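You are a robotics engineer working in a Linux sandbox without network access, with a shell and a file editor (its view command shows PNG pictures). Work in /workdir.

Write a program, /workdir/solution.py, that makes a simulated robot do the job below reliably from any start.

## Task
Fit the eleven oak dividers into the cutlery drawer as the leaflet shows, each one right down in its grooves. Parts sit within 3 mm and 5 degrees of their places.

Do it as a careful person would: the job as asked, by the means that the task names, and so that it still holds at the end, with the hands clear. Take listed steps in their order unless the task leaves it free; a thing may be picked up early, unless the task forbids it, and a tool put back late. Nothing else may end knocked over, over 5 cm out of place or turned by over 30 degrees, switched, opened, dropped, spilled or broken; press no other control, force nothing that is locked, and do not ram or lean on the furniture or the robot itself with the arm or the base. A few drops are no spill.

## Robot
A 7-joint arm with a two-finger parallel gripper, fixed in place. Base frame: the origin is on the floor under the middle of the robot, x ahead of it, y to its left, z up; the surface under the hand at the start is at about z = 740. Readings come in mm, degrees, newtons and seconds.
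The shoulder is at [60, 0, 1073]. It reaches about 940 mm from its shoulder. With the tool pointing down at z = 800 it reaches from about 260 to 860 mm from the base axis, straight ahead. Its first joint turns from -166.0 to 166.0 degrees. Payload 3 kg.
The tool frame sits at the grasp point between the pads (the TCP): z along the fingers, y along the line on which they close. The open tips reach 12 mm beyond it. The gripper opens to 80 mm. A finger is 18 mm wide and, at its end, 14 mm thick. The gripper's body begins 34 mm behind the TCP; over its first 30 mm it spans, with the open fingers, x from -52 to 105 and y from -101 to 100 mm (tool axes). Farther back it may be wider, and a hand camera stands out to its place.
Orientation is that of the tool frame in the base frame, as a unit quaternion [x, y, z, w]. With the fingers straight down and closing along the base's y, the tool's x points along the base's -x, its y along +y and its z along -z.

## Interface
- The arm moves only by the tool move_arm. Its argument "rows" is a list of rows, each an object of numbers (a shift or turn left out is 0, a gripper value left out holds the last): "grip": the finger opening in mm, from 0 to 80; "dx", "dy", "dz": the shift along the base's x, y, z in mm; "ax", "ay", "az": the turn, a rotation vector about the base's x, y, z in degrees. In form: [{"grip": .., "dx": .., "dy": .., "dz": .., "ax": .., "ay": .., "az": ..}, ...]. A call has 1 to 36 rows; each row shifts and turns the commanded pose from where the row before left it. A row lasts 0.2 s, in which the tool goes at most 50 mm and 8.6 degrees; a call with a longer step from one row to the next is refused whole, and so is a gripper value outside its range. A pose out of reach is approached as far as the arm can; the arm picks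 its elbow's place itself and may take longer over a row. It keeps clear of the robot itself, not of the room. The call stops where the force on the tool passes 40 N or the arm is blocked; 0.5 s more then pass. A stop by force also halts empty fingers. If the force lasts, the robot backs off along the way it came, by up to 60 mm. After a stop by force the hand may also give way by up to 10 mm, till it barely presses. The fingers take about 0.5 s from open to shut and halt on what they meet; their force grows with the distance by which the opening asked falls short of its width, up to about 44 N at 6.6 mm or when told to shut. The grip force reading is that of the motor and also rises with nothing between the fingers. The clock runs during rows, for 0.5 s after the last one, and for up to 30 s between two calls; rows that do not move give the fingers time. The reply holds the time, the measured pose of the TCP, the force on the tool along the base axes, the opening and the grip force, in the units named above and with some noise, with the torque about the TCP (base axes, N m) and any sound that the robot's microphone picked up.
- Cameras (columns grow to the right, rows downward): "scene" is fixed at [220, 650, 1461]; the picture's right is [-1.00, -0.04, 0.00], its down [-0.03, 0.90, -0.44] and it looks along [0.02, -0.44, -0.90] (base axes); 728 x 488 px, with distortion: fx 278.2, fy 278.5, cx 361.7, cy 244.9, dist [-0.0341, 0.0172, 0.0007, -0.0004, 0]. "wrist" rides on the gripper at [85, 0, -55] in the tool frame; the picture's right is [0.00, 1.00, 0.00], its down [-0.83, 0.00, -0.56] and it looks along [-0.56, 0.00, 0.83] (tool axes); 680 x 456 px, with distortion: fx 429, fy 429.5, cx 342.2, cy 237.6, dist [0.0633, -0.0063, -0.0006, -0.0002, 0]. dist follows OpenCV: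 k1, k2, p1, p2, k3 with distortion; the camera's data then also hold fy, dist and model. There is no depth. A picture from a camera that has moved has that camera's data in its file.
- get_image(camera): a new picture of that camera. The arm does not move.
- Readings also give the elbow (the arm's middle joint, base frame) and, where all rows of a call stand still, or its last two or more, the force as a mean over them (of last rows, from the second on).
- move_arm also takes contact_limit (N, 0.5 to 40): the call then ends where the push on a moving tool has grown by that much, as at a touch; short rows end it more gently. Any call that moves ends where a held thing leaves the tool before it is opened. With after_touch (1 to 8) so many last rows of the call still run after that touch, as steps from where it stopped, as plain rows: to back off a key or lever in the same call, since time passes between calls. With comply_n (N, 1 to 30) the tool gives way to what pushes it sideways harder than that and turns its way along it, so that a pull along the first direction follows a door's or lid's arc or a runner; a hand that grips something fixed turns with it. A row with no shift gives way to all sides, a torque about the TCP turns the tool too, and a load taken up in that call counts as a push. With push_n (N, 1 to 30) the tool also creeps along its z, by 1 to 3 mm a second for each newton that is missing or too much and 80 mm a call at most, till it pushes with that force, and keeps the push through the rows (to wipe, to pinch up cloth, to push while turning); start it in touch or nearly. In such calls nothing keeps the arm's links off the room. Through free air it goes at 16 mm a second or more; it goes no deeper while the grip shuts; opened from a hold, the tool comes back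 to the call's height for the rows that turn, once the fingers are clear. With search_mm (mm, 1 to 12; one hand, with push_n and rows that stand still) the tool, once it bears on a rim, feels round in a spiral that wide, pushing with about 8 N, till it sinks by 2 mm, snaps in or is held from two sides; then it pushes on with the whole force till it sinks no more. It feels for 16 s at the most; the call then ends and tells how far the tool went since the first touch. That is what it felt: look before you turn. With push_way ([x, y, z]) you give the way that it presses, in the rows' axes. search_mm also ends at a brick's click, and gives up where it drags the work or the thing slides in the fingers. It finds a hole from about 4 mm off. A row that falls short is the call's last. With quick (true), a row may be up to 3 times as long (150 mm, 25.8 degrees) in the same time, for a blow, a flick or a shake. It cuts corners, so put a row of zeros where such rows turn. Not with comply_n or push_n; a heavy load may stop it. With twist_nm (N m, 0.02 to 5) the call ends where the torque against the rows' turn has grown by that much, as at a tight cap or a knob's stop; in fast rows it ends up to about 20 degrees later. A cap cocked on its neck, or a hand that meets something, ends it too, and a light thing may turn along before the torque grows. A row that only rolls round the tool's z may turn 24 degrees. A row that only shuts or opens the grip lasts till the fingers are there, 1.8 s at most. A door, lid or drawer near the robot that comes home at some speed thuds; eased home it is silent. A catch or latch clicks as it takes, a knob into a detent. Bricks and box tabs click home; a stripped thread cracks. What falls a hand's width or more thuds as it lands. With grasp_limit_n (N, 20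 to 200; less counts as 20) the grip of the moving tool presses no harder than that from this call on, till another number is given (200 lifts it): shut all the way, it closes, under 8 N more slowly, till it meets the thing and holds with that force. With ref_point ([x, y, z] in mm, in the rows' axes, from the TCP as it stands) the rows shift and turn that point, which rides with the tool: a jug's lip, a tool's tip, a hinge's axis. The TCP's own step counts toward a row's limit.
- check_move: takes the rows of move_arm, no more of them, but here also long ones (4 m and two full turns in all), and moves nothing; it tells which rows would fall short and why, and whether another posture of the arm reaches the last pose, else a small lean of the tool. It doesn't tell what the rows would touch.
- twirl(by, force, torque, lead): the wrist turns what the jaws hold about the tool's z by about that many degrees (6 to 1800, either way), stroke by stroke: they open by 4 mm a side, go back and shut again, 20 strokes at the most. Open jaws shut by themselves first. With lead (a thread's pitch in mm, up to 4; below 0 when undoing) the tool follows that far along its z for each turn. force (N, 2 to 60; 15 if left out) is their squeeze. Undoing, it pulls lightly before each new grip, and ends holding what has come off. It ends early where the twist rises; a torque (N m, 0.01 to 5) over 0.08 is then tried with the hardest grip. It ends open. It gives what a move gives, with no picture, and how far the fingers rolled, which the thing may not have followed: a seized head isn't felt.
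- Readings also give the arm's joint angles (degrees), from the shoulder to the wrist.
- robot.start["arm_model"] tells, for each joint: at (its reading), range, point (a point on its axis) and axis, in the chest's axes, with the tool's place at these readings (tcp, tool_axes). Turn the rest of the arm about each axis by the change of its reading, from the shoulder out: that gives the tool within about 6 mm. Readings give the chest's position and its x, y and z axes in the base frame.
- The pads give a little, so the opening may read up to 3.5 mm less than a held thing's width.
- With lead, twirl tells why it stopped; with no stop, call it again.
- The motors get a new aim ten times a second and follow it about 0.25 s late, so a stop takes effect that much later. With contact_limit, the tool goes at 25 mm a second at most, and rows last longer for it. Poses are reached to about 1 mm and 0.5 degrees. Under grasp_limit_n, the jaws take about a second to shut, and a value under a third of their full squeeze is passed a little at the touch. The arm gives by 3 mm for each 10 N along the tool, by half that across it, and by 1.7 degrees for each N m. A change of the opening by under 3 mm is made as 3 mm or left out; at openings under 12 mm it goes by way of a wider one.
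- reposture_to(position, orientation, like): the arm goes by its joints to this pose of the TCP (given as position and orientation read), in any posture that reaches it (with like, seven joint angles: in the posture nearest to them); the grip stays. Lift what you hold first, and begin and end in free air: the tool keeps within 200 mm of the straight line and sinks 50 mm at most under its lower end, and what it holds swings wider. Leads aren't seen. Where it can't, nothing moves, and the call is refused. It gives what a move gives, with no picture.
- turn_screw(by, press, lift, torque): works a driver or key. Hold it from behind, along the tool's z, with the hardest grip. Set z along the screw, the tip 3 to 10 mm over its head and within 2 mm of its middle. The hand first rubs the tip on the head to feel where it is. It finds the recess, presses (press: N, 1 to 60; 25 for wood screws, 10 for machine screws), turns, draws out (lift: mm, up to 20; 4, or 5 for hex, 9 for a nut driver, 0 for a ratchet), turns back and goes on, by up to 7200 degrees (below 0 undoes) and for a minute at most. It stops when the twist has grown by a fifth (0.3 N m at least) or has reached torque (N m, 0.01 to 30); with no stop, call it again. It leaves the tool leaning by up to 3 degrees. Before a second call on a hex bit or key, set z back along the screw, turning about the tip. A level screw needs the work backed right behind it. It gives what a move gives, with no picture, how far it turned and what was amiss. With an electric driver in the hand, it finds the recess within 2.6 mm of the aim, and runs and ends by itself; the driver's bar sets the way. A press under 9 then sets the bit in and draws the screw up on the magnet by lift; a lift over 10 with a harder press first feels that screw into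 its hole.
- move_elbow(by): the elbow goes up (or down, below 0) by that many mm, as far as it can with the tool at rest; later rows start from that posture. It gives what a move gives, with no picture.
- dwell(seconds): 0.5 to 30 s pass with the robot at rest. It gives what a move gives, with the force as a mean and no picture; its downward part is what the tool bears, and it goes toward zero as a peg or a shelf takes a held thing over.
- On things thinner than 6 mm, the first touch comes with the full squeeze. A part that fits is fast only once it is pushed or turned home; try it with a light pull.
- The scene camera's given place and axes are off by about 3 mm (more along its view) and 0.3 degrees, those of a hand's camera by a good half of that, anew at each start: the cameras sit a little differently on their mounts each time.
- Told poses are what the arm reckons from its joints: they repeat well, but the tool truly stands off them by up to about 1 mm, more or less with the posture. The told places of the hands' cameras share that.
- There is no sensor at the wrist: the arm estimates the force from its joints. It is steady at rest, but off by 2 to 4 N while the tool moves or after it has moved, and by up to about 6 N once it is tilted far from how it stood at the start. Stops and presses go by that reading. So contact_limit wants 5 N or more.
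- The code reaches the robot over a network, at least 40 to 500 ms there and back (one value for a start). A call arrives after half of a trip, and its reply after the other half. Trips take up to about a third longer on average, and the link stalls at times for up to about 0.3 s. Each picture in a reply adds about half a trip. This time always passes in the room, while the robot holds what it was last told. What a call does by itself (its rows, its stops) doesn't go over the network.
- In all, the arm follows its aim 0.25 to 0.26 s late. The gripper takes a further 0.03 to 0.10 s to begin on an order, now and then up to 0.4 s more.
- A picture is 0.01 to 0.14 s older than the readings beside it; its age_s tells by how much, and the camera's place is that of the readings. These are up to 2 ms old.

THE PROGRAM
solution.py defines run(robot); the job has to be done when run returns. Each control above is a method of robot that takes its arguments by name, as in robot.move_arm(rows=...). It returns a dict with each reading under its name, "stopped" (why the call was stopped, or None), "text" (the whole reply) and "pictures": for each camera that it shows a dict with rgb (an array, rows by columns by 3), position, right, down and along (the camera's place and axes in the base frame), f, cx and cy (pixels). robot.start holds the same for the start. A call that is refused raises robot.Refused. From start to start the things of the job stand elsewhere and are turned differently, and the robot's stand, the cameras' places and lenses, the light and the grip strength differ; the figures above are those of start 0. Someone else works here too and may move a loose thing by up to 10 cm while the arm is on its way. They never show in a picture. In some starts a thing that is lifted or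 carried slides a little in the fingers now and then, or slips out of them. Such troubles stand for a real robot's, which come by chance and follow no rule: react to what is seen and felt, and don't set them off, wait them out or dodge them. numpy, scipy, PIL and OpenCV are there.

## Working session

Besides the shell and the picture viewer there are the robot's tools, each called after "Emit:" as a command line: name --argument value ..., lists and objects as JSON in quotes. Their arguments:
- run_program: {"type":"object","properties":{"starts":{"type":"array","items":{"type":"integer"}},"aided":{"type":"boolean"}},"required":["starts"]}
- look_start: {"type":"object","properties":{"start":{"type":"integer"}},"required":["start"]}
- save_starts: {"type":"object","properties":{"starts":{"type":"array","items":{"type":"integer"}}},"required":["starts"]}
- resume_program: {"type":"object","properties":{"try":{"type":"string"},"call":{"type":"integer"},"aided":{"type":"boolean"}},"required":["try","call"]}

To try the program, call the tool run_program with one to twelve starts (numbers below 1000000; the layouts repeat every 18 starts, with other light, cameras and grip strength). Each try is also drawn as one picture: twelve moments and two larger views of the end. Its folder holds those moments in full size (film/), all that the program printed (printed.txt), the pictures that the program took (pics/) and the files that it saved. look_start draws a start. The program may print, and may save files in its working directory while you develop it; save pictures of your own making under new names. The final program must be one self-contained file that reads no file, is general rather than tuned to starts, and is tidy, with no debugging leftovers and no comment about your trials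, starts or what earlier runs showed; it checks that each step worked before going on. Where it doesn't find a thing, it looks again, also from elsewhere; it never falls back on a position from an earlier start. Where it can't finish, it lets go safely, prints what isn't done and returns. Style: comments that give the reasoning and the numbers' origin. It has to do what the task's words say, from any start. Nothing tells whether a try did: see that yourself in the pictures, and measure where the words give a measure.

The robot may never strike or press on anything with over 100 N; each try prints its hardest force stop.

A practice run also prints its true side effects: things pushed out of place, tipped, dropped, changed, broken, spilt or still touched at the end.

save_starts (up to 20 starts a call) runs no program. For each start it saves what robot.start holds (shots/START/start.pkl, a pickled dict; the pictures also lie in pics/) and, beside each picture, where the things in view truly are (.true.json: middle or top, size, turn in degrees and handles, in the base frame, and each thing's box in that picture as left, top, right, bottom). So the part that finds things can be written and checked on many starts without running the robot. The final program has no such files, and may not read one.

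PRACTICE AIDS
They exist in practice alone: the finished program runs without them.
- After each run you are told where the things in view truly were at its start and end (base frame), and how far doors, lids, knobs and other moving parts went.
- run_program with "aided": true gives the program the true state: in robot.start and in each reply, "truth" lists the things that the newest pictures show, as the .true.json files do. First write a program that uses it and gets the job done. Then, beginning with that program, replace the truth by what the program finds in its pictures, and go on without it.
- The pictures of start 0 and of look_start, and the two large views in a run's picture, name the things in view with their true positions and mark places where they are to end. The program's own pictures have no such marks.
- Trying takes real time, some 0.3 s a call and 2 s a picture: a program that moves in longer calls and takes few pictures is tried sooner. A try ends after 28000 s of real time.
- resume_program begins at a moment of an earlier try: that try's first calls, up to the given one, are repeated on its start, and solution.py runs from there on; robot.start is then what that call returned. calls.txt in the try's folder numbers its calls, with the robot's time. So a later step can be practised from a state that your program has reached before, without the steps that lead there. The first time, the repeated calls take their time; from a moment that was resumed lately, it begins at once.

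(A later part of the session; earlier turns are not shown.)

```bash
cd /workdir && ls && wc -l src/*.py solution.py && tail -40 solution.py && cat build.py mkresume.py brief.sh
```

```text
ba.py
brief.sh
build.py
cal.py
cal2.py
cov.py
cov2.py
data
dropper.py
dv.py
e1.py
e10.py
e11.py
e12.py
e13.py
e14.py
e15.py
e16.py
e2.py
e3.py
e4.py
e5.py
e6.py
e7.py
e8.py
e9.py
ed.py
ev.sh
explore_head.py
fing.py
fit_fing.py
fol.py
hv.py
lay.py
lg.sh
mkresume.py
mock.py
old
pics
pics.py
probe.py
rp.py
runs
sheet.py
shots
solution.py
src
st.py
start0
t.py
t10.py
t11.py
t2.py
t3.py
t4.py
t5.py
t6.py
t7.py
t8.py
t9.py
th.py
tr.py
tt.py
tt2.py
tv.py
v
wall.py
   678 src/a_vision.py
   212 src/b_arm.py
   928 src/c_job.py
    24 src/z_dev.py
  1864 solution.py
  3706 total
    if isinstance(a, (float, np.floating)): return f'{a:.2f}'
    if isinstance(a, (tuple, list)): return '(' + ' '.join(_f(b) for b in a) + ')'
    if isinstance(a, np.ndarray): return '[' + ' '.join(f'{b:.2f}' for b in a.ravel()) + ']'
    return str(a)
def LOG(*a):
    with open('log.txt', 'a') as f: f.write(' '.join(_f(b) for b in a) + '\n')
def KEEP(picture, arm):
    _N[0] += 1
    job = _JOB[0]
    LOG('  PIC', _N[0], 'dtool', difference(arm.tool, picture.tool))
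    state = dict(data={k: v for k, v in picture.data.items() if k != 'rgb'}, tool=picture.tool, camera=picture.camera, width=arm.width, kind=job.kind, held=job.held,
                 things=[(t.pose, [(b.kind, b.pose) for b in t.boards]) for t in [job.drawer] + job.stands], loose=job.loose, errors=arm.errors, oak=job.oak, table=job.table, aim=arm.aim)
    _pk.dump(state, open(f'p{_N[0]:03d}.pkl', 'wb'))
_JOB = [None]
_init = Job.__init__
def _new(self, robot):
    _JOB[0] = self; _init(self, robot)
Job.__init__ = _new


def run(robot):
    import base64
    s=min(_pk.loads(base64.b64decode(b'gASVYjcAAAAAAABdlCh9lCiMBGRhdGGUfZQojAhwb3NpdGlvbpSMFm51bXB5Ll9jb3JlLm11bHRpYXJyYXmUjAxfcmVjb25zdHJ1Y3SUk5SMBW51bXB5lIwHbmRhcnJheZSTlEsAhZRDAWKUh5RSlChLAUsDhZRoCIwFZHR5cGWUk5SMAmY4lImIh5RSlChLA4wBPJROTk5K/////0r/////SwB0lGKJQxgAAAAAAHBkQDMzMzMz83BAZmZmZmaIkUCUdJRijAVyaWdodJRoB2gKSwCFlGgMh5RSlChLAUsDhZRoFIlDGMuhRbbz/ei/lkOLbOf74z8vbqMBvAViP5R0lGKMBGRvd26UaAdoCksAhZRoDIeUUpQoSwFLA4WUaBSJQxhDrWnecYrgPzm0yHa+n+Q/Ece6uI0G4j+UdJRijAVhbG9uZ5RoB2gKSwCFlGgMh5RSlChLAUsDhZRoFIlDGHctIR/0bNY/l/+Qfvs63D8AkX77OnDqv5R0lGKMAWaUR0B60AAAAAAAjAJjeJRHQHVjMzMzMzOMAmN5lEdAbbMzMzMzM4wCZnmUR0B62AAAAAAAjARkaXN0lGgHaApLAIWUaAyHlFKUKEsBSwWFlGgUiUMohjjWxW00sD8g0m9fB855v2EyVTAqqUO/LUMc6+I2Kr8AAAAAAAAAAJR0lGKMBW1vZGVslIwGcmFkaWFslIwFYWdlX3OURz+gYk3S8an8dYwEdG9vbJRoB2gKSwCFlGgMh5RSlChLAUsESwSGlGgUiUOAigaTafr7478FSA0rEf7ov6rJQ3jTNmO/20ff71MRa0AU18iEF/7ov4c75pjs++M/Xb6upCeTaD+kuOPRoRt1QAaTlSylxky/kSNV/5Fabj+Lxo/L8P/vv0xmOSXrrJBAAAAAAAAAAAAAAAAAAAAAAAAAAAAAAAAAAAAAAAAA8D+UdJRijAZjYW1lcmGUaAdoCksAhZRoDIeUUpQoSwFLBEsEhpRoFIlDgGLNIXB2B+m/n5QuLU594D8s5+p28WrWP7qWOgFFRWRAlFflMS7w4z9+Cfa3aZzkP7mJrVasZtw/PhSEjuvqcEACMC/UJRFpP3Uj6QJMF+I/THfUGitl6r/FOKJYQ4uRQAAAAAAAAAAAAAAAAAAAAAAAAAAAAAAAAAAAAAAAAPA/lHSUYowFd2lkdGiUR0A0AAAAAAAAjARraW5klE6MBGhlbGSUaAdoCksAhZRoDIeUUpQoSwFLBEsEhpRoFIlDgMS5OdX7/++/AAAAAAAAAIDe6Bz3q1Rgv4RFXHaHRkjAAAAAAAAAAAAAAAAAAADwPwAAAAAAAAAAAAAAAAAAAADe6Bz3q1RgPwAAAAAAAACAxbk51fv/778NSFWEup8RwAAAAAAAAAAAAAAAAAAAAAAAAAAAAAAAAAAAAAAAAPA/lHSUYowGdGhpbmdzlF2UKGgHaApLAIWUaAyHlFKUKEsBSwRLBIaUaBSJQ4CdP/CpNRzpP1vtNbYW1uM/AAAAAAAAAADtXz8/u3hyQFrtNbYW1uO/mz/wqTUc6T8AAAAAAAAAAMfoZyciZ3tAAAAAAAAAAAAAAAAAAAAAAAAAAAAAAPA/vKhNUQ87iUAAAAAAAAAAAAAAAAAAAAAAAAAAAAAAAAAAAAAAAADwP5R0lGJdlCiMCWVuZCBsaW5lcpRoB2gKSwCFlGgMh5RSlChLAUsESwSGlGgUiUOAAAAAAAAAsDwAAAAAAADwPwAAAAAAAAAAMzMzMzNzacAAAAAAAADwvwAAAAAAALA8AAAAAAAAAIAAA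AAAAAAAAAAAAAAAAACAAAAAAAAAAAAAAAAAAADwPwAAAAAAABjAAAAAAAAAAAAAAAAAAAAAAAAAAAAAAAAAAAAAAAAA8D+UdJRihpRoXGgHaApLAIWUaAyHlFKUKEsBSwRLBIaUaBSJQ4AAAAAAAACwPAAAAAAAAPC/AAAAAAAAAAAzMzMzM3NpQAAAAAAAAPA/AAAAAAAAsDwAAAAAAAAAAAAAAAAAAAAAAAAAAAAAAAAAAAAAAAAAAAAAAAAAAPA/AAAAAAAAGMAAAAAAAAAAAAAAAAAAAAAAAAAAAAAAAAAAAAAAAADwP5R0lGKGlIwPZ3Jvb3ZlZCBkaXZpZGVylGgHaApLAIWUaAyHlFKUKEsBSwRLBIaUaBSJQ4AAAAAAAACwPAAAAAAAAPC/AAAAAAAAAAAzMzMzM7NAQAAAAAAAAPA/AAAAAAAAsDwAAAAAAAAAAAAAAAAAAAAAAAAAAAAAAAAAAAAAAAAAAAAAAAAAAPA/AAAAAAAAGMAAAAAAAAAAAAAAAAAAAAAAAAAAAAAAAAAAAAAAAADwP5R0lGKGlIwSdGhyZWUtc2xvdCBkaXZpZGVylGgHaApLAIWUaAyHlFKUKEsBSwRLBIaUaBSJQ4AAAAAAAACwPAAAAAAAAPC/AAAAAAAAAACamZmZmZlWQAAAAAAAAPA/AAAAAAAAsDwAAAAAAAAAAAAAAAAAAAAAAAAAAAAAAAAAAAAAAAAAAAAAAAAAAPA/AAAAAAAAGMAAAAAAAAAAAAAAAAAAAAAAAAAAAAAAAAAAAAAAAADwP5R0lGKGlGhzaAdoCksAhZRoDIeUUpQoSwFLBEsEhpRoFIlDgAAAAAAAALA8AAAAAAAA8L8AAAAAAAAAAM3MzMzMTGJAAAAAAAAA8D8AAAAAAACwPAAAAAAAAAAAAAAAAAAAAAAAAAAAAAAAAAAAAAAAAAAAAAAAAAAA8D8AAAAAAAAYwAAAAAAAAAAAAAAAAAAAAAAAAAAAAAAAAAAAAAAAAPA/lHSUYoaUjBB0d28tc2xvdCBkaXZpZGVylGgHaApLAIWUaAyHlFKUKEsBSwRLBIaUaBSJQ4AAAAAAAADwPwAAAAAAAAAAAAAAAAAAAAAAAAAAAKBdQAAAAAAAAAAAAAAAAAAA8D8AAAAAAAAAAAAAAAAAAAAAAAAAAAAAAAAAAAAAAAAAAAAAAAAAAPA/AAAAAAAAGMAAAAAAAAAAAAAAAAAAAAAAAAAAAAAAAAAAAAAAAADwP5R0lGKGlGiCaAdoCksAhZRoDIeUUpQoSwFLBEsEhpRoFIlDgAAAAAAAAPA/AAAAAAAAAAAAAAAAAAAAAAAAAAAAoF1AAAAAAAAAAAAAAAAAAADwPwAAAAAAAAAAAAAAAAAATMAAAAAAAAAAAAAAAAAAAAAAAAAAAAAA8D8AAAAAAAAYwAAAAAAAAAAAAAAAAAAAAAAAAAAAAAAAAAAAAAAAAPA/lHSUYoaUaIJoB2gKSwCFlGgMh5RSlChLAUsESwSGlGgUiUOAAAAAAAAA8D8AAAAAAAAAAAAAAAAAAAAAAAAAAACgXUAAAAAAAAAAAAAAAAAAAPA/AAAAAAAAAAAAAAAAAABMQAAAAAAAAAAAAAAAAAAAAAAAAAAAAADwPwAAAAAAABjAAAAAAAAAAAAAAAAAAAAAAAAAAAAAAAAAAAAAAAAA8D+UdJRihpRlhpRoB2gKSwCFlGgMh5RSlChLAUsESwSGlGgUiUOAmOsGYxRT5z/b0+hte+jlvwAAAAAAAAAA9vFF4LBXUkDa0+hte+jlP5jrBmMUU+c/AAAAAAAAAABvc8Rp+RuJQAAAAAAAAAAAAAAAAAAAAAD////////vP+QYUL392IhAAAAAAAAAAAAAAAAAAAAAAAAAAAAAAAAAAAAAAAAA8D+UdJRiXZSGlGgHaApLAIWUaAyHlFKUKEsBSwRLBIaUaBSJQ4Bb8qSH75zvPz4PI6eP2MO/AAAAAAAAAAAa7KSe2vmEQD0PI6eP2MM/W/Kkh++c7z8AAAAAAAAAALf6+FG0XnBAAAAAAAAAAAAAAAAAAAAAAP///////+8/0GxFO0/biEAAAAAAAAAAAAAAAAAAAAAAAAAAAAAAAAAAAAAAAADwP5R0lGJdlCiMDXBsYWluIGRpdmlkZXKUaAdoCksAhZRoDIeUUpQoSwFLBEsEhpRoFIlDgAAAAAAAAPA/AAAAAAAAAAAAAAAAAAAAAAAAAAAAAAAAAAAAAAAAAAAAAAAAAADwPwAAAAAAAAAAAAAAAACgVMAAAAAAAAAAAAAAAAAAAAAAAAAAAAAA8D8AAAAAAAAAAAAAAAAAAAAAAAAAAAAAAAAAAAAAAAAAAAAAAAAAAPA/lHSUYoaUaKhoB2gKSwCFlGgMh5RSl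ChLAUsESwSGlGgUiUOAAAAAAAAA8D8AAAAAAAAAAAAAAAAAAAAAAAAAAAAAAAAAAAAAAAAAAAAAAAAAAPA/AAAAAAAAAAAAAAAAAIAwwAAAAAAAAAAAAAAAAAAAAAAAAAAAAADwPwAAAAAAAAAAAAAAAAAAAAAAAAAAAAAAAAAAAAAAAAAAAAAAAAAA8D+UdJRihpRlhpRljAVsb29zZZRoB2gKSwCFlGgMh5RSlChLAUsESwSGlGgUiUOAxKpYJMGZ7z8uMlKIoCjEv3jzAsMee16//QGhYaK3hEAawXJvgSjEP2o6L9TBme8/9aXK7ctYYL/kXvuml2xzQKdzoKntn2E/m0lUdD98Wz/YdQcy+P/vP7mYUq7SNI1AAAAAAAAAAAAAAAAAAAAAAAAAAAAAAAAAAAAAAAAA8D+UdJRijAZlcnJvcnOUaAdoCksAhZRoDIeUUpQoSwFLCIWUaBSJQ0Dki0k2PcfpP+s3B8KZ1OW/NMG4Aiss9L9S3uxYvH3Gv0qXRdghU50/Qwj3vhaWu7+YTOIOieW3PzjbQr7h8I4/lHSUYowDb2FrlGgFjAZzY2FsYXKUk5RoEYwCZjSUiYiHlFKUKEsDaBVOTk5K/////0r/////SwB0lGJDBOFFDz+UhpRSlIwFdGFibGWUaMhoEYwCZjiUiYiHlFKUKEsDaBVOTk5K/////0r/////SwB0lGJDCKlqH9ciGYdAlIaUUpSMA2FpbZRoB2gKSwCFlGgMh5RSlChLAUsESwSGlGgUiUOAuuM3kJze47/MmfFZdxXpv/yt3QQgHkG/zu2VJ0ADa0DMmfFZdxXpv3mBuw2b3uM/GwF/3seyUT9mw+GTJBp1QAGz3QQgHkG/6v9+3seyUT+/nYN9/v/vv/wAdhIzq5BAAAAAAAAAAAAAAAAAAAAAAAAAAAAAAAAAAAAAAAAA8D+UdJRijAVleHRyYZR9lCiMDmNoZXN0IHBvc2l0aW9ulF2UKEe/uZmZmZmZmkeAAAAAAAAAAEdAkMRmZmZmZmWMCWFybV9tb2RlbJR9lCiMAmF0lF2UKEdALxR64UeuFEfARJcKPXCj10fADo9cKPXCj0dAYw0euFHrhUfABlHrhR64UkdAUSo9cKPXCkdAKzhR64UeuGWMBXJhbmdllF2UKF2UKEfAZIAAAAAAAEdAZIAAAAAAAGVdlChHwFjAAAAAAABHQFjAAAAAAABlXZQoR8BkgAAAAAAAR0BkgAAAAAAAZV2UKEdAGAAAAAAAAEdAZcAAAAAAAGVdlChHwGSAAAAAAABHQGSAAAAAAABlXZQoR8BAgAAAAAAAR0BmYAAAAAAAZV2UKEfAaiAAAAAAAEdAXcAAAAAAAGVljAVwb2ludJRdlChdlChHQE4AAAAAAABHAAAAAAAAAABHAAAAAAAAAABlXZQoR0BOAAAAAAAARwAAAAAAAAAARwAAAAAAAAAAZV2UKEfAYZAAAAAAAEfAS9mZmZmZmkdAbbmZmZmZmmVdlChHwFPTMzMzMzNHwEYzMzMzMzNHQHJAAAAAAABlXZQoR0BypmZmZmZmR0BFmZmZmZmaR0BsszMzMzMzZV2UKEdAcqZmZmZmZkdARZmZmZmZmkdAbLMzMzMzM2VdlChHQHgBmZmZmZpHQE/zMzMzMzNHQF6szMzMzM1lZYwEYXhpc5RdlChdlChHAAAAAAAAAABHAAAAAAAAAABHP/AAAAAAAABlXZQoR7/RJUYKpkwwRz/u1P3ztkWiRwAAAAAAAAAAZV2UKEe/5E0BOpKjBUe/xpRGc4HX3Ec/6BVMmF8G92VdlChHv8wE6kqMFU1HP+8xj8UEgW9HP6Z6D5CWu5llXZQoRz/s+qzZ6D5CRz/MHyEtdzGQR7/XNnoPkJa8ZV2UKEe/zj8UEgW8Akc/7xgqmTC+Dke/VvAGjbi6x2VdlChHP1o24uscQy1Hv1IFvAGjbi9Hv/AAAAAAAABlZYwGc2xpZGVzlF2UKImJiYmJiYlljAN0Y3CUXZQoR0B4BMzMzMzNR0BP5mZmZmZmR0A2szMzMzMzZYwJdG9vbF9heGVzlF2UKF2UKEe/8AAAAAAAAEe/UGJN0vGp/Ee/Wjbi6xxDLWVdlChHv1BiTdLxqfxHP/AAAAAAAABHv1IFvAGjbi9lXZQoRz9aNuLrHEMtR79SBbwBo24vR7/wAAAAAAAAZWV1dXV9lCiMBGRhdGGUfZQojAhwb3NpdGlvbpRoB2gKSwCFlGgMh5RSlChLAUsDhZRoEYwCZjiUiYiHlFKUKEsDaBVOTk5K/////0r/////SwB0lGKJQxgAAAAAAABYQDMzMzMzU3NAZmZmZmbGj0CUdJRijAVyaWdodJRoB2gKSwCFlGgMh5RSlChLAUsDhZRqFQEAA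IlDGC2yne+nxu+/ih9j7lpCvj8tQxzr4jYaP5R0lGKMBGRvd26UaAdoCksAhZRoDIeUUpQoSwFLA4WUahUBAACJQxjo2az6XG21P2pN845TdOY/hslUwaik5j+UdJRijAVhbG9uZ5RoB2gKSwCFlGgMh5RSlChLAUsDhZRqFQEAAIlDGNcS8kHPZrU/XW3F/rJ75j+xUGuad5zmv5R0lGJoLkdAetAAAAAAAIwCY3iUR0B1YzMzMzMzjAJjeZRHQG2zMzMzMzOMAmZ5lEdAetgAAAAAAIwEZGlzdJRoB2gKSwCFlGgMh5RSlChLAUsFhZRqFQEAAIlDKIY41sVtNLA/INJvXwfOeb9hMlUwKqlDvy1DHOviNiq/AAAAAAAAAACUdJRijAVtb2RlbJSMBnJhZGlhbJSMBWFnZV9zlEc/o/fO2RaHK3WMBHRvb2yUaAdoCksAhZRoDIeUUpQoSwFLBEsEhpRqFQEAAIlDgOUBISpOsb2/ZUgC24XG77/vAb7HCJWXPyUZANvDxVpAYWNzNbs1778Y3VtGgEW+Pz+7Pp3k38c/nTgxTuMleUBUlk5tPg7IvwJd98QsGUu/trmIOQdu77930TW8HJaOQAAAAAAAAAAAAAAAAAAAAAAAAAAAAAAAAAAAAAAAAPA/lHSUYowGY2FtZXJhlGgHaApLAIWUaAyHlFKUKEsBSwRLBIaUahUBAACJQ4DdapaboMLvvwwC3r5LRbY/ZUpa/Rn2tT/zFfP0bBJYQExQowbbRr8/oTEd7mJ15j9VVeCrD3XmP33sV7BMcHNACiIC+2KtSz/FqF672Z/mP5d+Jvxhoea/HqFzmc2+j0AAAAAAAAAAAAAAAAAAAAAAAAAAAAAAAAAAAAAAAADwP5R0lGKMBXdpZHRolEdASEzMzMzMzYwEa2luZJROjARoZWxklGgHaApLAIWUaAyHlFKUKEsBSwRLBIaUahUBAACJQ4BH/1D7ZP3vv3BhV9LBgGw/rI2vbuOTmT9DL8QiiXNKwOkERDd1tG4/EGjdtXj/7z/3XQX+nPWFP7pAj8Agk+Y/oHYcqa+Jmb93Mt4I6SSGP9bLpBX5/O+/LktGFf+GF8AAAAAAAAAAAAAAAAAAAAAAAAAAAAAAAAAAAAAAAADwP5R0lGKMBnRoaW5nc5RdlChoB2gKSwCFlGgMh5RSlChLAUsESwSGlGoVAQAAiUOA5QzTZevT6D+LUHR+SDDkPwAAAAAAAAAAVdv1NpspckCLUHR+SDDkv+UM02Xr0+g/AAAAAAAAAAAbtYu0EkJ7QAAAAAAAAAAAAAAAAAAAAAAAAAAAAADwP4jgUBUhPIlAAAAAAAAAAAAAAAAAAAAAAAAAAAAAAAAAAAAAAAAA8D+UdJRiXZQojAllbmQgbGluZXKUaAdoCksAhZRoDIeUUpQoSwFLBEsEhpRqFQEAAIlDgAAAAAAAALA8AAAAAAAA8D8AAAAAAAAAADMzMzMzc2nAAAAAAAAA8L8AAAAAAACwPAAAAAAAAACAAAAAAAAAAAAAAAAAAAAAgAAAAAAAAAAAAAAAAAAA8D8AAAAAAAAYwAAAAAAAAAAAAAAAAAAAAAAAAAAAAAAAAAAAAAAAAPA/lHSUYoaUalsBAABoB2gKSwCFlGgMh5RSlChLAUsESwSGlGoVAQAAiUOAAAAAAAAAsDwAAAAAAADwvwAAAAAAAAAAMzMzMzNzaUAAAAAAAADwPwAAAAAAALA8AAAAAAAAAAAAAAAAAAAAAAAAAAAAAAAAAAAAAAAAAAAAAAAAAADwPwAAAAAAABjAAAAAAAAAAAAAAAAAAAAAAAAAAAAAAAAAAAAAAAAA8D+UdJRihpSMD2dyb292ZWQgZGl2aWRlcpRoB2gKSwCFlGgMh5RSlChLAUsESwSGlGoVAQAAiUOAAAAAAAAAsDwAAAAAAADwvwAAAAAAAAAAMzMzMzOzQEAAAAAAAADwPwAAAAAAALA8AAAAAAAAAAAAAAAAAAAAAAAAAAAAAAAAAAAAAAAAAAAAAAAAAADwPwAAAAAAABjAAAAAAAAAAAAAAAAAAAAAAAAAAAAAAAAAAAAAAAAA8D+UdJRihpSMEnRocmVlLXNsb3QgZGl2aWRlcpRoB2gKSwCFlGgMh5RSlChLAUsESwSGlGoVAQAAiUOAAAAAAAAAsDwAAAAAAADwvwAAAAAAAAAAmpmZmZmZVkAAAAAAAADwPwAAAAAAALA8AAAAAAAAAAAAAAAAAAAAAAAAAAAAAAAAAAAAAAAAAAAAAAAAAADwPwAAAAAAABjAAAAAAAAAAAAAAAAAAAAAAAAAAAAAAAAAAAAAAAAA8D+UdJRihpRlhpRoB2gKSwCFlGgMh5RSlChLAUsESwSGlGoVAQAAiUOArdAZkiJc5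z+tuBlf097lvwAAAAAAAAAA+Yjz2qvsUUCtuBlf097lP6zQGZIiXOc/AAAAAAAAAABvPRvKhx6JQAAAAAAAAAAAAAAAAAAAAAD////////vPx1zyFbh3IhAAAAAAAAAAAAAAAAAAAAAAAAAAAAAAAAAAAAAAAAA8D+UdJRiXZSGlGgHaApLAIWUaAyHlFKUKEsBSwRLBIaUahUBAACJQ4DmyyscbJzvP1RjZbWg5cO/AAAAAAAAAAB1H9HmbfWEQFRjZbWg5cM/58srHGyc7z8AAAAAAAAAAESd1LtgYHBAAAAAAAAAAAAAAAAAAAAAAAEAAAAAAPA/7wf1hx3ciEAAAAAAAAAAAAAAAAAAAAAAAAAAAAAAAAAAAAAAAADwP5R0lGJdlCiMDXBsYWluIGRpdmlkZXKUaAdoCksAhZRoDIeUUpQoSwFLBEsEhpRqFQEAAIlDgAAAAAAAAPA/AAAAAAAAAAAAAAAAAAAAAAAAAAAAAAAAAAAAAAAAAAAAAAAAAADwPwAAAAAAAAAAAAAAAACgVMAAAAAAAAAAAAAAAAAAAAAAAAAAAAAA8D8AAAAAAAAAAAAAAAAAAAAAAAAAAAAAAAAAAAAAAAAAAAAAAAAAAPA/lHSUYoaUjBB0d28tc2xvdCBkaXZpZGVylGgHaApLAIWUaAyHlFKUKEsBSwRLBIaUahUBAACJQ4AAAAAAAADwPwAAAAAAAAAAAAAAAAAAAAAAAAAAAAAAAAAAAAAAAAAAAAAAAAAA8D8AAAAAAAAAAAAAAAAAwEjAAAAAAAAAAAAAAAAAAAAAAAAAAAAAAPA/AAAAAAAAAAAAAAAAAAAAAAAAAAAAAAAAAAAAAAAAAAAAAAAAAADwP5R0lGKGlGqKAQAAaAdoCksAhZRoDIeUUpQoSwFLBEsEhpRqFQEAAIlDgAAAAAAAAPA/AAAAAAAAAAAAAAAAAAAAAAAAAAAAAAAAAAAAAAAAAAAAAAAAAADwPwAAAAAAAAAAAAAAAACAMMAAAAAAAAAAAAAAAAAAAAAAAAAAAAAA8D8AAAAAAAAAAAAAAAAAAAAAAAAAAAAAAAAAAAAAAAAAAAAAAAAAAPA/lHSUYoaUapIBAABoB2gKSwCFlGgMh5RSlChLAUsESwSGlGoVAQAAiUOAAAAAAAAA8D8AAAAAAAAAAAAAAAAAAAAAAAAAAAAAAAAAAAAAAAAAAAAAAAAAAPA/AAAAAAAAAAAAAAAAAIAwQAAAAAAAAAAAAAAAAAAAAAAAAAAAAADwPwAAAAAAAAAAAAAAAAAAAAAAAAAAAAAAAAAAAAAAAAAAAAAAAAAA8D+UdJRihpRqigEAAGgHaApLAIWUaAyHlFKUKEsBSwRLBIaUahUBAACJQ4AAAAAAAADwPwAAAAAAAAAAAAAAAAAAAAAAAAAAAAAAAAAAAAAAAAAAAAAAAAAA8D8AAAAAAAAAAAAAAAAAwEhAAAAAAAAAAAAAAAAAAAAAAAAAAAAAAPA/AAAAAAAAAAAAAAAAAAAAAAAAAAAAAAAAAAAAAAAAAAAAAAAAAADwP5R0lGKGlGqSAQAAaAdoCksAhZRoDIeUUpQoSwFLBEsEhpRqFQEAAIlDgAAAAAAAAPA/AAAAAAAAAAAAAAAAAAAAAAAAAAAAAAAAAAAAAAAAAAAAAAAAAADwPwAAAAAAAAAAAAAAAACgVEAAAAAAAAAAAAAAAAAAAAAAAAAAAAAA8D8AAAAAAAAAAAAAAAAAAAAAAAAAAAAAAAAAAAAAAAAAAAAAAAAAAPA/lHSUYoaUZYaUZYwFbG9vc2WUaAdoCksAhZRoDIeUUpQoSwFLBEsEhpRqFQEAAIlDgLmJT9mXe+a/eTNrdTWN5j+yPDULEzy5v3f8t6Rk/F1A0q40S0Sy5L//GuTQfGPivwls5DUjDOA/OhMftOcZgUA75a4+Qf7SP3CsQgAuodo/SuiGfU6B6z91hgbCMeaJQAAAAAAAAAAAAAAAAAAAAAAAAAAAAAAAAAAAAAAAAPA/lHSUYowGZXJyb3JzlGgHaApLAIWUaAyHlFKUKEsBSwiFlGoVAQAAiUNAvRm1zKosu7/AuwCfVs7jPyx3Samzof8/Ukn9MD1QpD99ah9wuLi3v3XwfjPWLM0/NQMA9sHaq7/nBubHCF14P5R0lGKMA29ha5RoyGjLQwTz9RY/lIaUUpSMBXRhYmxllGjIaNNDCJkUzj5rHYdAlIaUUpSMA2FpbZRoB2gKSwCFlGgMh5RSlChLAUsESwSGlGoVAQAAiUOArLNxB2wovb9YmLHJqsjvv8IgqI5trpY/5BpOtR/CWkBcthdBFjTvv3HU1+xBtL0/uJr60l8vyD9d8R+rXid5QP8iFVzFWci/SZOWyqVpFL+Oq+koZWrvv7pxa7qWj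o5AAAAAAAAAAAAAAAAAAAAAAAAAAAAAAAAAAAAAAAAA8D+UdJRiaN99lCho4V2UKEe/uZmZmZmZmkeAAAAAAAAAAEdAkMRmZmZmZmVo432UKIwCYXSUXZQoR0AvFHrhR64UR8BElwo9cKPXR8AOj1wo9cKPR0BjDR64UeuFR8AGUeuFHrhSR0BRKj1wo9cKR0ArOFHrhR64ZYwFcmFuZ2WUXZQoXZQoR8BkgAAAAAAAR0BkgAAAAAAAZV2UKEfAWMAAAAAAAEdAWMAAAAAAAGVdlChHwGSAAAAAAABHQGSAAAAAAABlXZQoR0AYAAAAAAAAR0BlwAAAAAAAZV2UKEfAZIAAAAAAAEdAZIAAAAAAAGVdlChHwECAAAAAAABHQGZgAAAAAABlXZQoR8BqIAAAAAAAR0BdwAAAAAAAZWWMBXBvaW50lF2UKF2UKEdATgAAAAAAAEcAAAAAAAAAAEcAAAAAAAAAAGVdlChHQE4AAAAAAABHAAAAAAAAAABHAAAAAAAAAABlXZQoR8BhkAAAAAAAR8BL2ZmZmZmaR0BtuZmZmZmaZV2UKEfAU9MzMzMzM0fARjMzMzMzM0dAckAAAAAAAGVdlChHQHKmZmZmZmZHQEWZmZmZmZpHQGyzMzMzMzNlXZQoR0BypmZmZmZmR0BFmZmZmZmaR0BsszMzMzMzZV2UKEdAeAGZmZmZmkdAT/MzMzMzM0dAXqzMzMzMzWVljARheGlzlF2UKF2UKEcAAAAAAAAAAEcAAAAAAAAAAEc/8AAAAAAAAGVdlChHv9ElRgqmTDBHP+7U/fO2RaJHAAAAAAAAAABlXZQoR7/kTQE6kqMFR7/GlEZzgdfcRz/oFUyYXwb3ZV2UKEe/zATqSowVTUc/7zGPxQSBb0c/pnoPkJa7mWVdlChHP+z6rNnoPkJHP8wfIS13MZBHv9c2eg+QlrxlXZQoR7/OPxQSBbwCRz/vGCqZML4OR79W8AaNuLrHZV2UKEc/Wjbi6xxDLUe/UgW8AaNuL0e/8AAAAAAAAGVljAZzbGlkZXOUXZQoiYmJiYmJiWWMA3RjcJRdlChHQHgEzMzMzM1HQE/mZmZmZmZHQDazMzMzMzNljAl0b29sX2F4ZXOUXZQoXZQoR7/wAAAAAAAAR79QYk3S8an8R79aNuLrHEMtZV2UKEe/UGJN0vGp/Ec/8AAAAAAAAEe/UgW8AaNuL2VdlChHP1o24uscQy1Hv1IFvAGjbi9Hv/AAAAAAAABlZXV1dX2UKIwEZGF0YZR9lCiMCHBvc2l0aW9ulGgHaApLAIWUaAyHlFKUKEsBSwOFlGgRjAJmOJSJiIeUUpQoSwNoFU5OTkr/////Sv////9LAHSUYolDGM3MzMzMLGRAzczMzMzkcECamZmZmYeRQJR0lGKMBXJpZ2h0lGgHaApLAIWUaAyHlFKUKEsBSwOFlGoHAgAAiUMY/fZ14JwR6b/5MeauJeTjP3npJjEIrGw/lHSUYowEZG93bpRoB2gKSwCFlGgMh5RSlChLAUsDhZRqBwIAAIlDGNUJaCJseOA/8IXJVMGo5D8E54wo7Q3iP5R0lGKMBWFsb25nlGgHaApLAIWUaAyHlFKUKEsBSwOFlGoHAgAAiUMY5/up8dJN1j+EDU+vlGXcP7N78rBQa+q/lHSUYmguR0B60AAAAAAAjAJjeJRHQHVjMzMzMzOMAmN5lEdAbbMzMzMzM4wCZnmUR0B62AAAAAAAjARkaXN0lGgHaApLAIWUaAyHlFKUKEsBSwWFlGoHAgAAiUMohjjWxW00sD8g0m9fB855v2EyVTAqqUO/LUMc6+I2Kr8AAAAAAAAAAJR0lGKMBW1vZGVslIwGcmFkaWFslIwFYWdlX3OURz+euFHrhR64dYwEdG9vbJRoB2gKSwCFlGgMh5RSlChLAUsESwSGlGoHAgAAiUOADUPilvjj478vtm5CLhHpv4AtvANnD2a/XibfdIvFakDMFCIMMxHpv+tyeVfb4+M/ycYfaZLGcj9AYbBTzhF1QIjw9MtoaF+/fQ/CVZtPdD+t5e1c4v/vv7WsyUJ5rJBAAAAAAAAAAAAAAAAAAAAAAAAAAAAAAAAAAAAAAAAA8D+UdJRijAZjYW1lcmGUaAdoCksAhZRoDIeUUpQoSwFLBEsEhpRqBwIAAIlDgP181rOIGum/lvwm4g9r4D+qqm/JHUvWP3/OibIiAmRA9108GxbY4z8ysM64z6TkP/UJdmmlkdw/IfelAW3ccEALDXiy5ahxP+GBz91OHuI/vKKw0k9g6r9bCtNUdoqRQAAAAAAAAAAAAAAAAAAAAAAAAAAAAAAAAAAAAAAAAPA/lHSUYowFd2lkdGiURwAAAAAAAAAAjARraW5klE6MBGhlbGSUaAdoCksAh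ZRoDIeUUpQoSwFLBEsEhpRqBwIAAIlDgMS5OdX7/++/AAAAAAAAAIDe6Bz3q1Rgv4RFXHaHRkjAAAAAAAAAAAAAAAAAAADwPwAAAAAAAAAAAAAAAAAAAADe6Bz3q1RgPwAAAAAAAACAxbk51fv/778NSFWEup8RwAAAAAAAAAAAAAAAAAAAAAAAAAAAAAAAAAAAAAAAAPA/lHSUYowGdGhpbmdzlF2UKGgHaApLAIWUaAyHlFKUKEsBSwRLBIaUagcCAACJQ4Df2jg+eRnpP18XLt2M2eM/AAAAAAAAAACxJaYaPWtyQF8XLt2M2eO/39o4PnkZ6T8AAAAAAAAAAEdrmsPsZHtAAAAAAAAAAAAAAAAAAAAAAAEAAAAAAPA/SAIQYMM5iUAAAAAAAAAAAAAAAAAAAAAAAAAAAAAAAAAAAAAAAADwP5R0lGJdlCiMCWVuZCBsaW5lcpRoB2gKSwCFlGgMh5RSlChLAUsESwSGlGoHAgAAiUOAAAAAAAAAsDwAAAAAAADwPwAAAAAAAAAAMzMzMzNzacAAAAAAAADwvwAAAAAAALA8AAAAAAAAAIAAAAAAAAAAAAAAAAAAAACAAAAAAAAAAAAAAAAAAADwPwAAAAAAABjAAAAAAAAAAAAAAAAAAAAAAAAAAAAAAAAAAAAAAAAA8D+UdJRihpRqTQIAAGgHaApLAIWUaAyHlFKUKEsBSwRLBIaUagcCAACJQ4AAAAAAAACwPAAAAAAAAPC/AAAAAAAAAAAzMzMzM3NpQAAAAAAAAPA/AAAAAAAAsDwAAAAAAAAAAAAAAAAAAAAAAAAAAAAAAAAAAAAAAAAAAAAAAAAAAPA/AAAAAAAAGMAAAAAAAAAAAAAAAAAAAAAAAAAAAAAAAAAAAAAAAADwP5R0lGKGlIwPZ3Jvb3ZlZCBkaXZpZGVylGgHaApLAIWUaAyHlFKUKEsBSwRLBIaUagcCAACJQ4AAAAAAAACwPAAAAAAAAPC/AAAAAAAAAAAzMzMzM7NAQAAAAAAAAPA/AAAAAAAAsDwAAAAAAAAAAAAAAAAAAAAAAAAAAAAAAAAAAAAAAAAAAAAAAAAAAPA/AAAAAAAAGMAAAAAAAAAAAAAAAAAAAAAAAAAAAAAAAAAAAAAAAADwP5R0lGKGlIwSdGhyZWUtc2xvdCBkaXZpZGVylGgHaApLAIWUaAyHlFKUKEsBSwRLBIaUagcCAACJQ4AAAAAAAACwPAAAAAAAAPC/AAAAAAAAAACamZmZmZlWQAAAAAAAAPA/AAAAAAAAsDwAAAAAAAAAAAAAAAAAAAAAAAAAAAAAAAAAAAAAAAAAAAAAAAAAAPA/AAAAAAAAGMAAAAAAAAAAAAAAAAAAAAAAAAAAAAAAAAAAAAAAAADwP5R0lGKGlGpkAgAAaAdoCksAhZRoDIeUUpQoSwFLBEsEhpRqBwIAAIlDgAAAAAAAALA8AAAAAAAA8L8AAAAAAAAAAM3MzMzMTGJAAAAAAAAA8D8AAAAAAACwPAAAAAAAAAAAAAAAAAAAAAAAAAAAAAAAAAAAAAAAAAAAAAAAAAAA8D8AAAAAAAAYwAAAAAAAAAAAAAAAAAAAAAAAAAAAAAAAAAAAAAAAAPA/lHSUYoaUjBB0d28tc2xvdCBkaXZpZGVylGgHaApLAIWUaAyHlFKUKEsBSwRLBIaUagcCAACJQ4AAAAAAAADwPwAAAAAAAAAAAAAAAAAAAAAAAAAAAKBdQAAAAAAAAAAAAAAAAAAA8D8AAAAAAAAAAAAAAAAAAAAAAAAAAAAAAAAAAAAAAAAAAAAAAAAAAPA/AAAAAAAAGMAAAAAAAAAAAAAAAAAAAAAAAAAAAAAAAAAAAAAAAADwP5R0lGKGlGpzAgAAaAdoCksAhZRoDIeUUpQoSwFLBEsEhpRqBwIAAIlDgAAAAAAAAPA/AAAAAAAAAAAAAAAAAAAAAAAAAAAAoF1AAAAAAAAAAAAAAAAAAADwPwAAAAAAAAAAAAAAAAAATMAAAAAAAAAAAAAAAAAAAAAAAAAAAAAA8D8AAAAAAAAYwAAAAAAAAAAAAAAAAAAAAAAAAAAAAAAAAAAAAAAAAPA/lHSUYoaUanMCAABoB2gKSwCFlGgMh5RSlChLAUsESwSGlGoHAgAAiUOAAAAAAAAA8D8AAAAAAAAAAAAAAAAAAAAAAAAAAACgXUAAAAAAAAAAAAAAAAAAAPA/AAAAAAAAAAAAAAAAAABMQAAAAAAAAAAAAAAAAAAAAAAAAAAAAADwPwAAAAAAABjAAAAAAAAAAAAAAAAAAAAAAAAAAAAAAAAAAAAAAAAA8D+UdJRihpRlhpRoB2gKSwCFlGgMh5RSlChLAUsESwSGlGoHAgAAiUOAmOsGYxRT5z/b0+hte+jlvwAAAAAAA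AAA9vFF4LBXUkDa0+hte+jlP5jrBmMUU+c/AAAAAAAAAABvc8Rp+RuJQAAAAAAAAAAAAAAAAAAAAAD////////vP+QYUL392IhAAAAAAAAAAAAAAAAAAAAAAAAAAAAAAAAAAAAAAAAA8D+UdJRiXZSGlGgHaApLAIWUaAyHlFKUKEsBSwRLBIaUagcCAACJQ4BztlvJLpvvPzN5W5UJBcS/AAAAAAAAAAAc9cuTb/uEQDN5W5UJBcQ/dLZbyS6b7z8AAAAAAAAAAA4C1GNiXnBAAAAAAAAAAAAAAAAAAAAAAP///////+8/BQqPJeXYiEAAAAAAAAAAAAAAAAAAAAAAAAAAAAAAAAAAAAAAAADwP5R0lGJdlCiMDXBsYWluIGRpdmlkZXKUaAdoCksAhZRoDIeUUpQoSwFLBEsEhpRqBwIAAIlDgAAAAAAAAPA/AAAAAAAAAAAAAAAAAAAAAAAAAAAAAAAAAAAAAAAAAAAAAAAAAADwPwAAAAAAAAAAAAAAAACgVMAAAAAAAAAAAAAAAAAAAAAAAAAAAAAA8D8AAAAAAAAAAAAAAAAAAAAAAAAAAAAAAAAAAAAAAAAAAAAAAAAAAPA/lHSUYoaUapkCAABoB2gKSwCFlGgMh5RSlChLAUsESwSGlGoHAgAAiUOAAAAAAAAA8D8AAAAAAAAAAAAAAAAAAAAAAAAAAAAAAAAAAAAAAAAAAAAAAAAAAPA/AAAAAAAAAAAAAAAAAIAwwAAAAAAAAAAAAAAAAAAAAAAAAAAAAADwPwAAAAAAAAAAAAAAAAAAAAAAAAAAAAAAAAAAAAAAAAAAAAAAAAAA8D+UdJRihpRlhpRljAVsb29zZZRoB2gKSwCFlGgMh5RSlChLAUsESwSGlGoHAgAAiUOAnVB7Lzun7z8SDNGjnqBsP9fKNMl4ycK/PF+HqO6SgkArh9ZWdMrCP78mqsQ5eIa/ozHkML+m7z9cqEpeOgVzQNfW8+xaP14/oesa+HT/77/5wJhm3EaHv+ocSvhU0IdAAAAAAAAAAAAAAAAAAAAAAAAAAAAAAAAAAAAAAAAA8D+UdJRijAZlcnJvcnOUaAdoCksAhZRoDIeUUpQoSwFLCIWUagcCAACJQ0Dki0k2PcfpP+s3B8KZ1OW/NMG4Aiss9L9S3uxYvH3Gv0qXRdghU50/Qwj3vhaWu7+YTOIOieW3PzjbQr7h8I4/lHSUYowDb2FrlGjIaMtDBOFFDz+UhpRSlIwFdGFibGWUaMho00MIqWof1yIZh0CUhpRSlIwDYWltlGgHaApLAIWUaAyHlFKUKEsBSwRLBIaUagcCAACJQ4BFBAJt49vjv8x7xt+eF+m/aPD2gx6zSb9rsk/9CNlqQMp7xt+eF+m/0pibBuDb4z+ov7nKn45aP2QZeKUfFXVAbfX2gx6zSb93vrnKn45aP5aUmZn8/++/2qWhVt6qkEAAAAAAAAAAAAAAAAAAAAAAAAAAAAAAAAAAAAAAAADwP5R0lGJo332UKGjhXZQoR7+5mZmZmZmaR4AAAAAAAAAAR0CQxGZmZmZmZWjjfZQojAJhdJRdlChHQC8UeuFHrhRHwESXCj1wo9dHwA6PXCj1wo9HQGMNHrhR64VHwAZR64UeuFJHQFEqPXCj1wpHQCs4UeuFHrhljAVyYW5nZZRdlChdlChHwGSAAAAAAABHQGSAAAAAAABlXZQoR8BYwAAAAAAAR0BYwAAAAAAAZV2UKEfAZIAAAAAAAEdAZIAAAAAAAGVdlChHQBgAAAAAAABHQGXAAAAAAABlXZQoR8BkgAAAAAAAR0BkgAAAAAAAZV2UKEfAQIAAAAAAAEdAZmAAAAAAAGVdlChHwGogAAAAAABHQF3AAAAAAABlZYwFcG9pbnSUXZQoXZQoR0BOAAAAAAAARwAAAAAAAAAARwAAAAAAAAAAZV2UKEdATgAAAAAAAEcAAAAAAAAAAEcAAAAAAAAAAGVdlChHwGGQAAAAAABHwEvZmZmZmZpHQG25mZmZmZplXZQoR8BT0zMzMzMzR8BGMzMzMzMzR0ByQAAAAAAAZV2UKEdAcqZmZmZmZkdARZmZmZmZmkdAbLMzMzMzM2VdlChHQHKmZmZmZmZHQEWZmZmZmZpHQGyzMzMzMzNlXZQoR0B4AZmZmZmaR0BP8zMzMzMzR0BerMzMzMzNZWWMBGF4aXOUXZQoXZQoRwAAAAAAAAAARwAAAAAAAAAARz/wAAAAAAAAZV2UKEe/0SVGCqZMMEc/7tT987ZFokcAAAAAAAAAAGVdlChHv+RNATqSowVHv8aURnOB19xHP+gVTJhfBvdlXZQoR7/MBOpKjBVNRz/vMY/FBIFvRz+meg+QlruZZV2UKEc/7Pqs2eg+Qkc/zB8hLXcxkEe/1zZ6D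5CWvGVdlChHv84/FBIFvAJHP+8YKpkwvg5Hv1bwBo24usdlXZQoRz9aNuLrHEMtR79SBbwBo24vR7/wAAAAAAAAZWWMBnNsaWRlc5RdlCiJiYmJiYmJZYwDdGNwlF2UKEdAeATMzMzMzUdAT+ZmZmZmZkdANrMzMzMzM2WMCXRvb2xfYXhlc5RdlChdlChHv/AAAAAAAABHv1BiTdLxqfxHv1o24uscQy1lXZQoR79QYk3S8an8Rz/wAAAAAAAAR79SBbwBo24vZV2UKEc/Wjbi6xxDLUe/UgW8AaNuL0e/8AAAAAAAAGVldXV1ZS4=')),key=lambda s:np.linalg.norm(s['tool'][:3,3]-robot.start['position']))
    for k,v in s['extra'].items(): robot.start.setdefault(k,v)
    job=Job(robot); arm=job.arm; arm.aim=s['aim']; arm.errors=s['errors']; arm.load=arm.width*bool(s['kind'])
    for k in ('kind','held','loose','oak','table'): setattr(job,k,s[k])
    for t,(T,B) in zip([job.drawer]+job.stands,s['things']): t.pose=T; t.boards=[Place(*b) for b in B]
    job.drawer.boards=PLACES[:len(job.drawer.boards)]; place=(PLACES+[None])[len(job.drawer.boards)]
    try:
        
        job.kind=None
        if s["tool"][0,3]>450: job.arm.load=0
        for step in range(14):
            try:
                if job.insert(place) if job.kind else job.retrieve(place): print("DONE",step); break
            except Slipped:
                job.loose,job.kind=arm.tool@job.held,None; arm.grip(20)
        job.withdraw()
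        
    except Trouble as t: print('TROUBLE',t)
import sys,glob
final='final' in sys.argv
out=''
for f in sorted(glob.glob('/workdir/src/[a-y]_*.py')): out+=open(f).read()
if final: out=''.join(l for l in out.splitlines(True) if not l.rstrip().endswith('# DBG')).replace('\n\n\n    ','\n\n    ')
else:
    out+=open('/workdir/src/z_dev.py').read()
    for a in sys.argv[1:]: out+=open(a).read()
open('/workdir/solution.py','w').write(out); compile(out,'s','exec')
"""python mkresume.py 'code' RUN:PIC [RUN:PIC ...] [extra.py]: solution.py that resumes with the state saved at (the nearest of) those pictures; prints the call numbers."""
import sys,glob,pickle,base64,subprocess
code=sys.argv[1]; S=[]
for a in sys.argv[2:]:
    if a.endswith('.py'): continue
    run,n=a.split(':'); n=int(n)
    d=(glob.glob(f'/workdir/data/{run}')+glob.glob(f'/workdir/runs/{run}'))[0]
    s=pickle.load(open(f'{d}/p{n:03d}.pkl','rb')); start=int(d.split('start')[1])%18
    st=pickle.load(open(f'/workdir/shots/{start}/start.pkl','rb')); s['extra']={k:st[k] for k in ('chest position','arm_model')}
    calls=[l.split()[0] for l in open(d+'/calls.txt') if 'get_image' in l]; S.append(s); print(d.split('/')[-1],'call',calls[n-1])
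open('/workdir/v/res.py','w').write(f'''

def run(robot):
    import base64
    s=min(_pk.loads(base64.b64decode({base64.b64encode(pickle.dumps(S))!r})),key=lambda s:np.linalg.norm(s['tool'][:3,3]-robot.start['position']))
    for k,v in s['extra'].items(): robot.start.setdefault(k,v)
    job=Job(robot); arm=job.arm; arm.aim=s['aim']; arm.errors=s['errors']; arm.load=arm.width*bool(s['kind'])
    for k in ('kind','held','loose','oak','table'): setattr(job,k,s[k])
    for t,(T,B) in zip([job.drawer]+job.stands,s['things']): t.pose=T; t.boards=[Place(*b) for b in B]
    job.drawer.boards=PLACES[:len(job.drawer.boards)]; place=(PLACES+[None])[len(job.drawer.boards)]
    try:
'''+''.join('        '+l+'\n' for l in code.split('\n'))+'''    except Trouble as t: print('TROUBLE',t)
''')
subprocess.run(['python','/workdir/build.py','/workdir/v/res.py']+[a for a in sys.argv[2:] if a.endswith('.py')])
#!/bin/bash
# one line per board
for d in /workdir/data/$1*; do echo "## $(basename $d)"; awk '/PIC/{n=$2} /^==/{printf "\n%s %s:", n, substr($2,1,5)} /DROP/{printf " drop"} /SLIPPED/{printf " SLIP@%s", n} /^ seek/{printf " seek"} /^ plan/{printf " plan%d%s", $2, ($3=="True"?"F":($NF=="90.00)"?"S":"L"))} /RETRY/{printf " RETRY@%s", n} /^ press/{printf " p%.1f", $3} /SHORT/{printf " short@%s", n} /UNWIND/{printf " unw"} /DRAW/{printf " DRAW"} /LEANS/{printf " LEAN"} /^ room/{printf " room%s", $2} /^ find/{printf " FIND"} /stopped/&&!/changed|held thing/{printf " STOP@%s", n} /^ final/{if($(NF-1)>2||$NF<0.6) printf " DOUBT"} END{print ""}' $d/log.txt | paste -sd'|' ; done
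```

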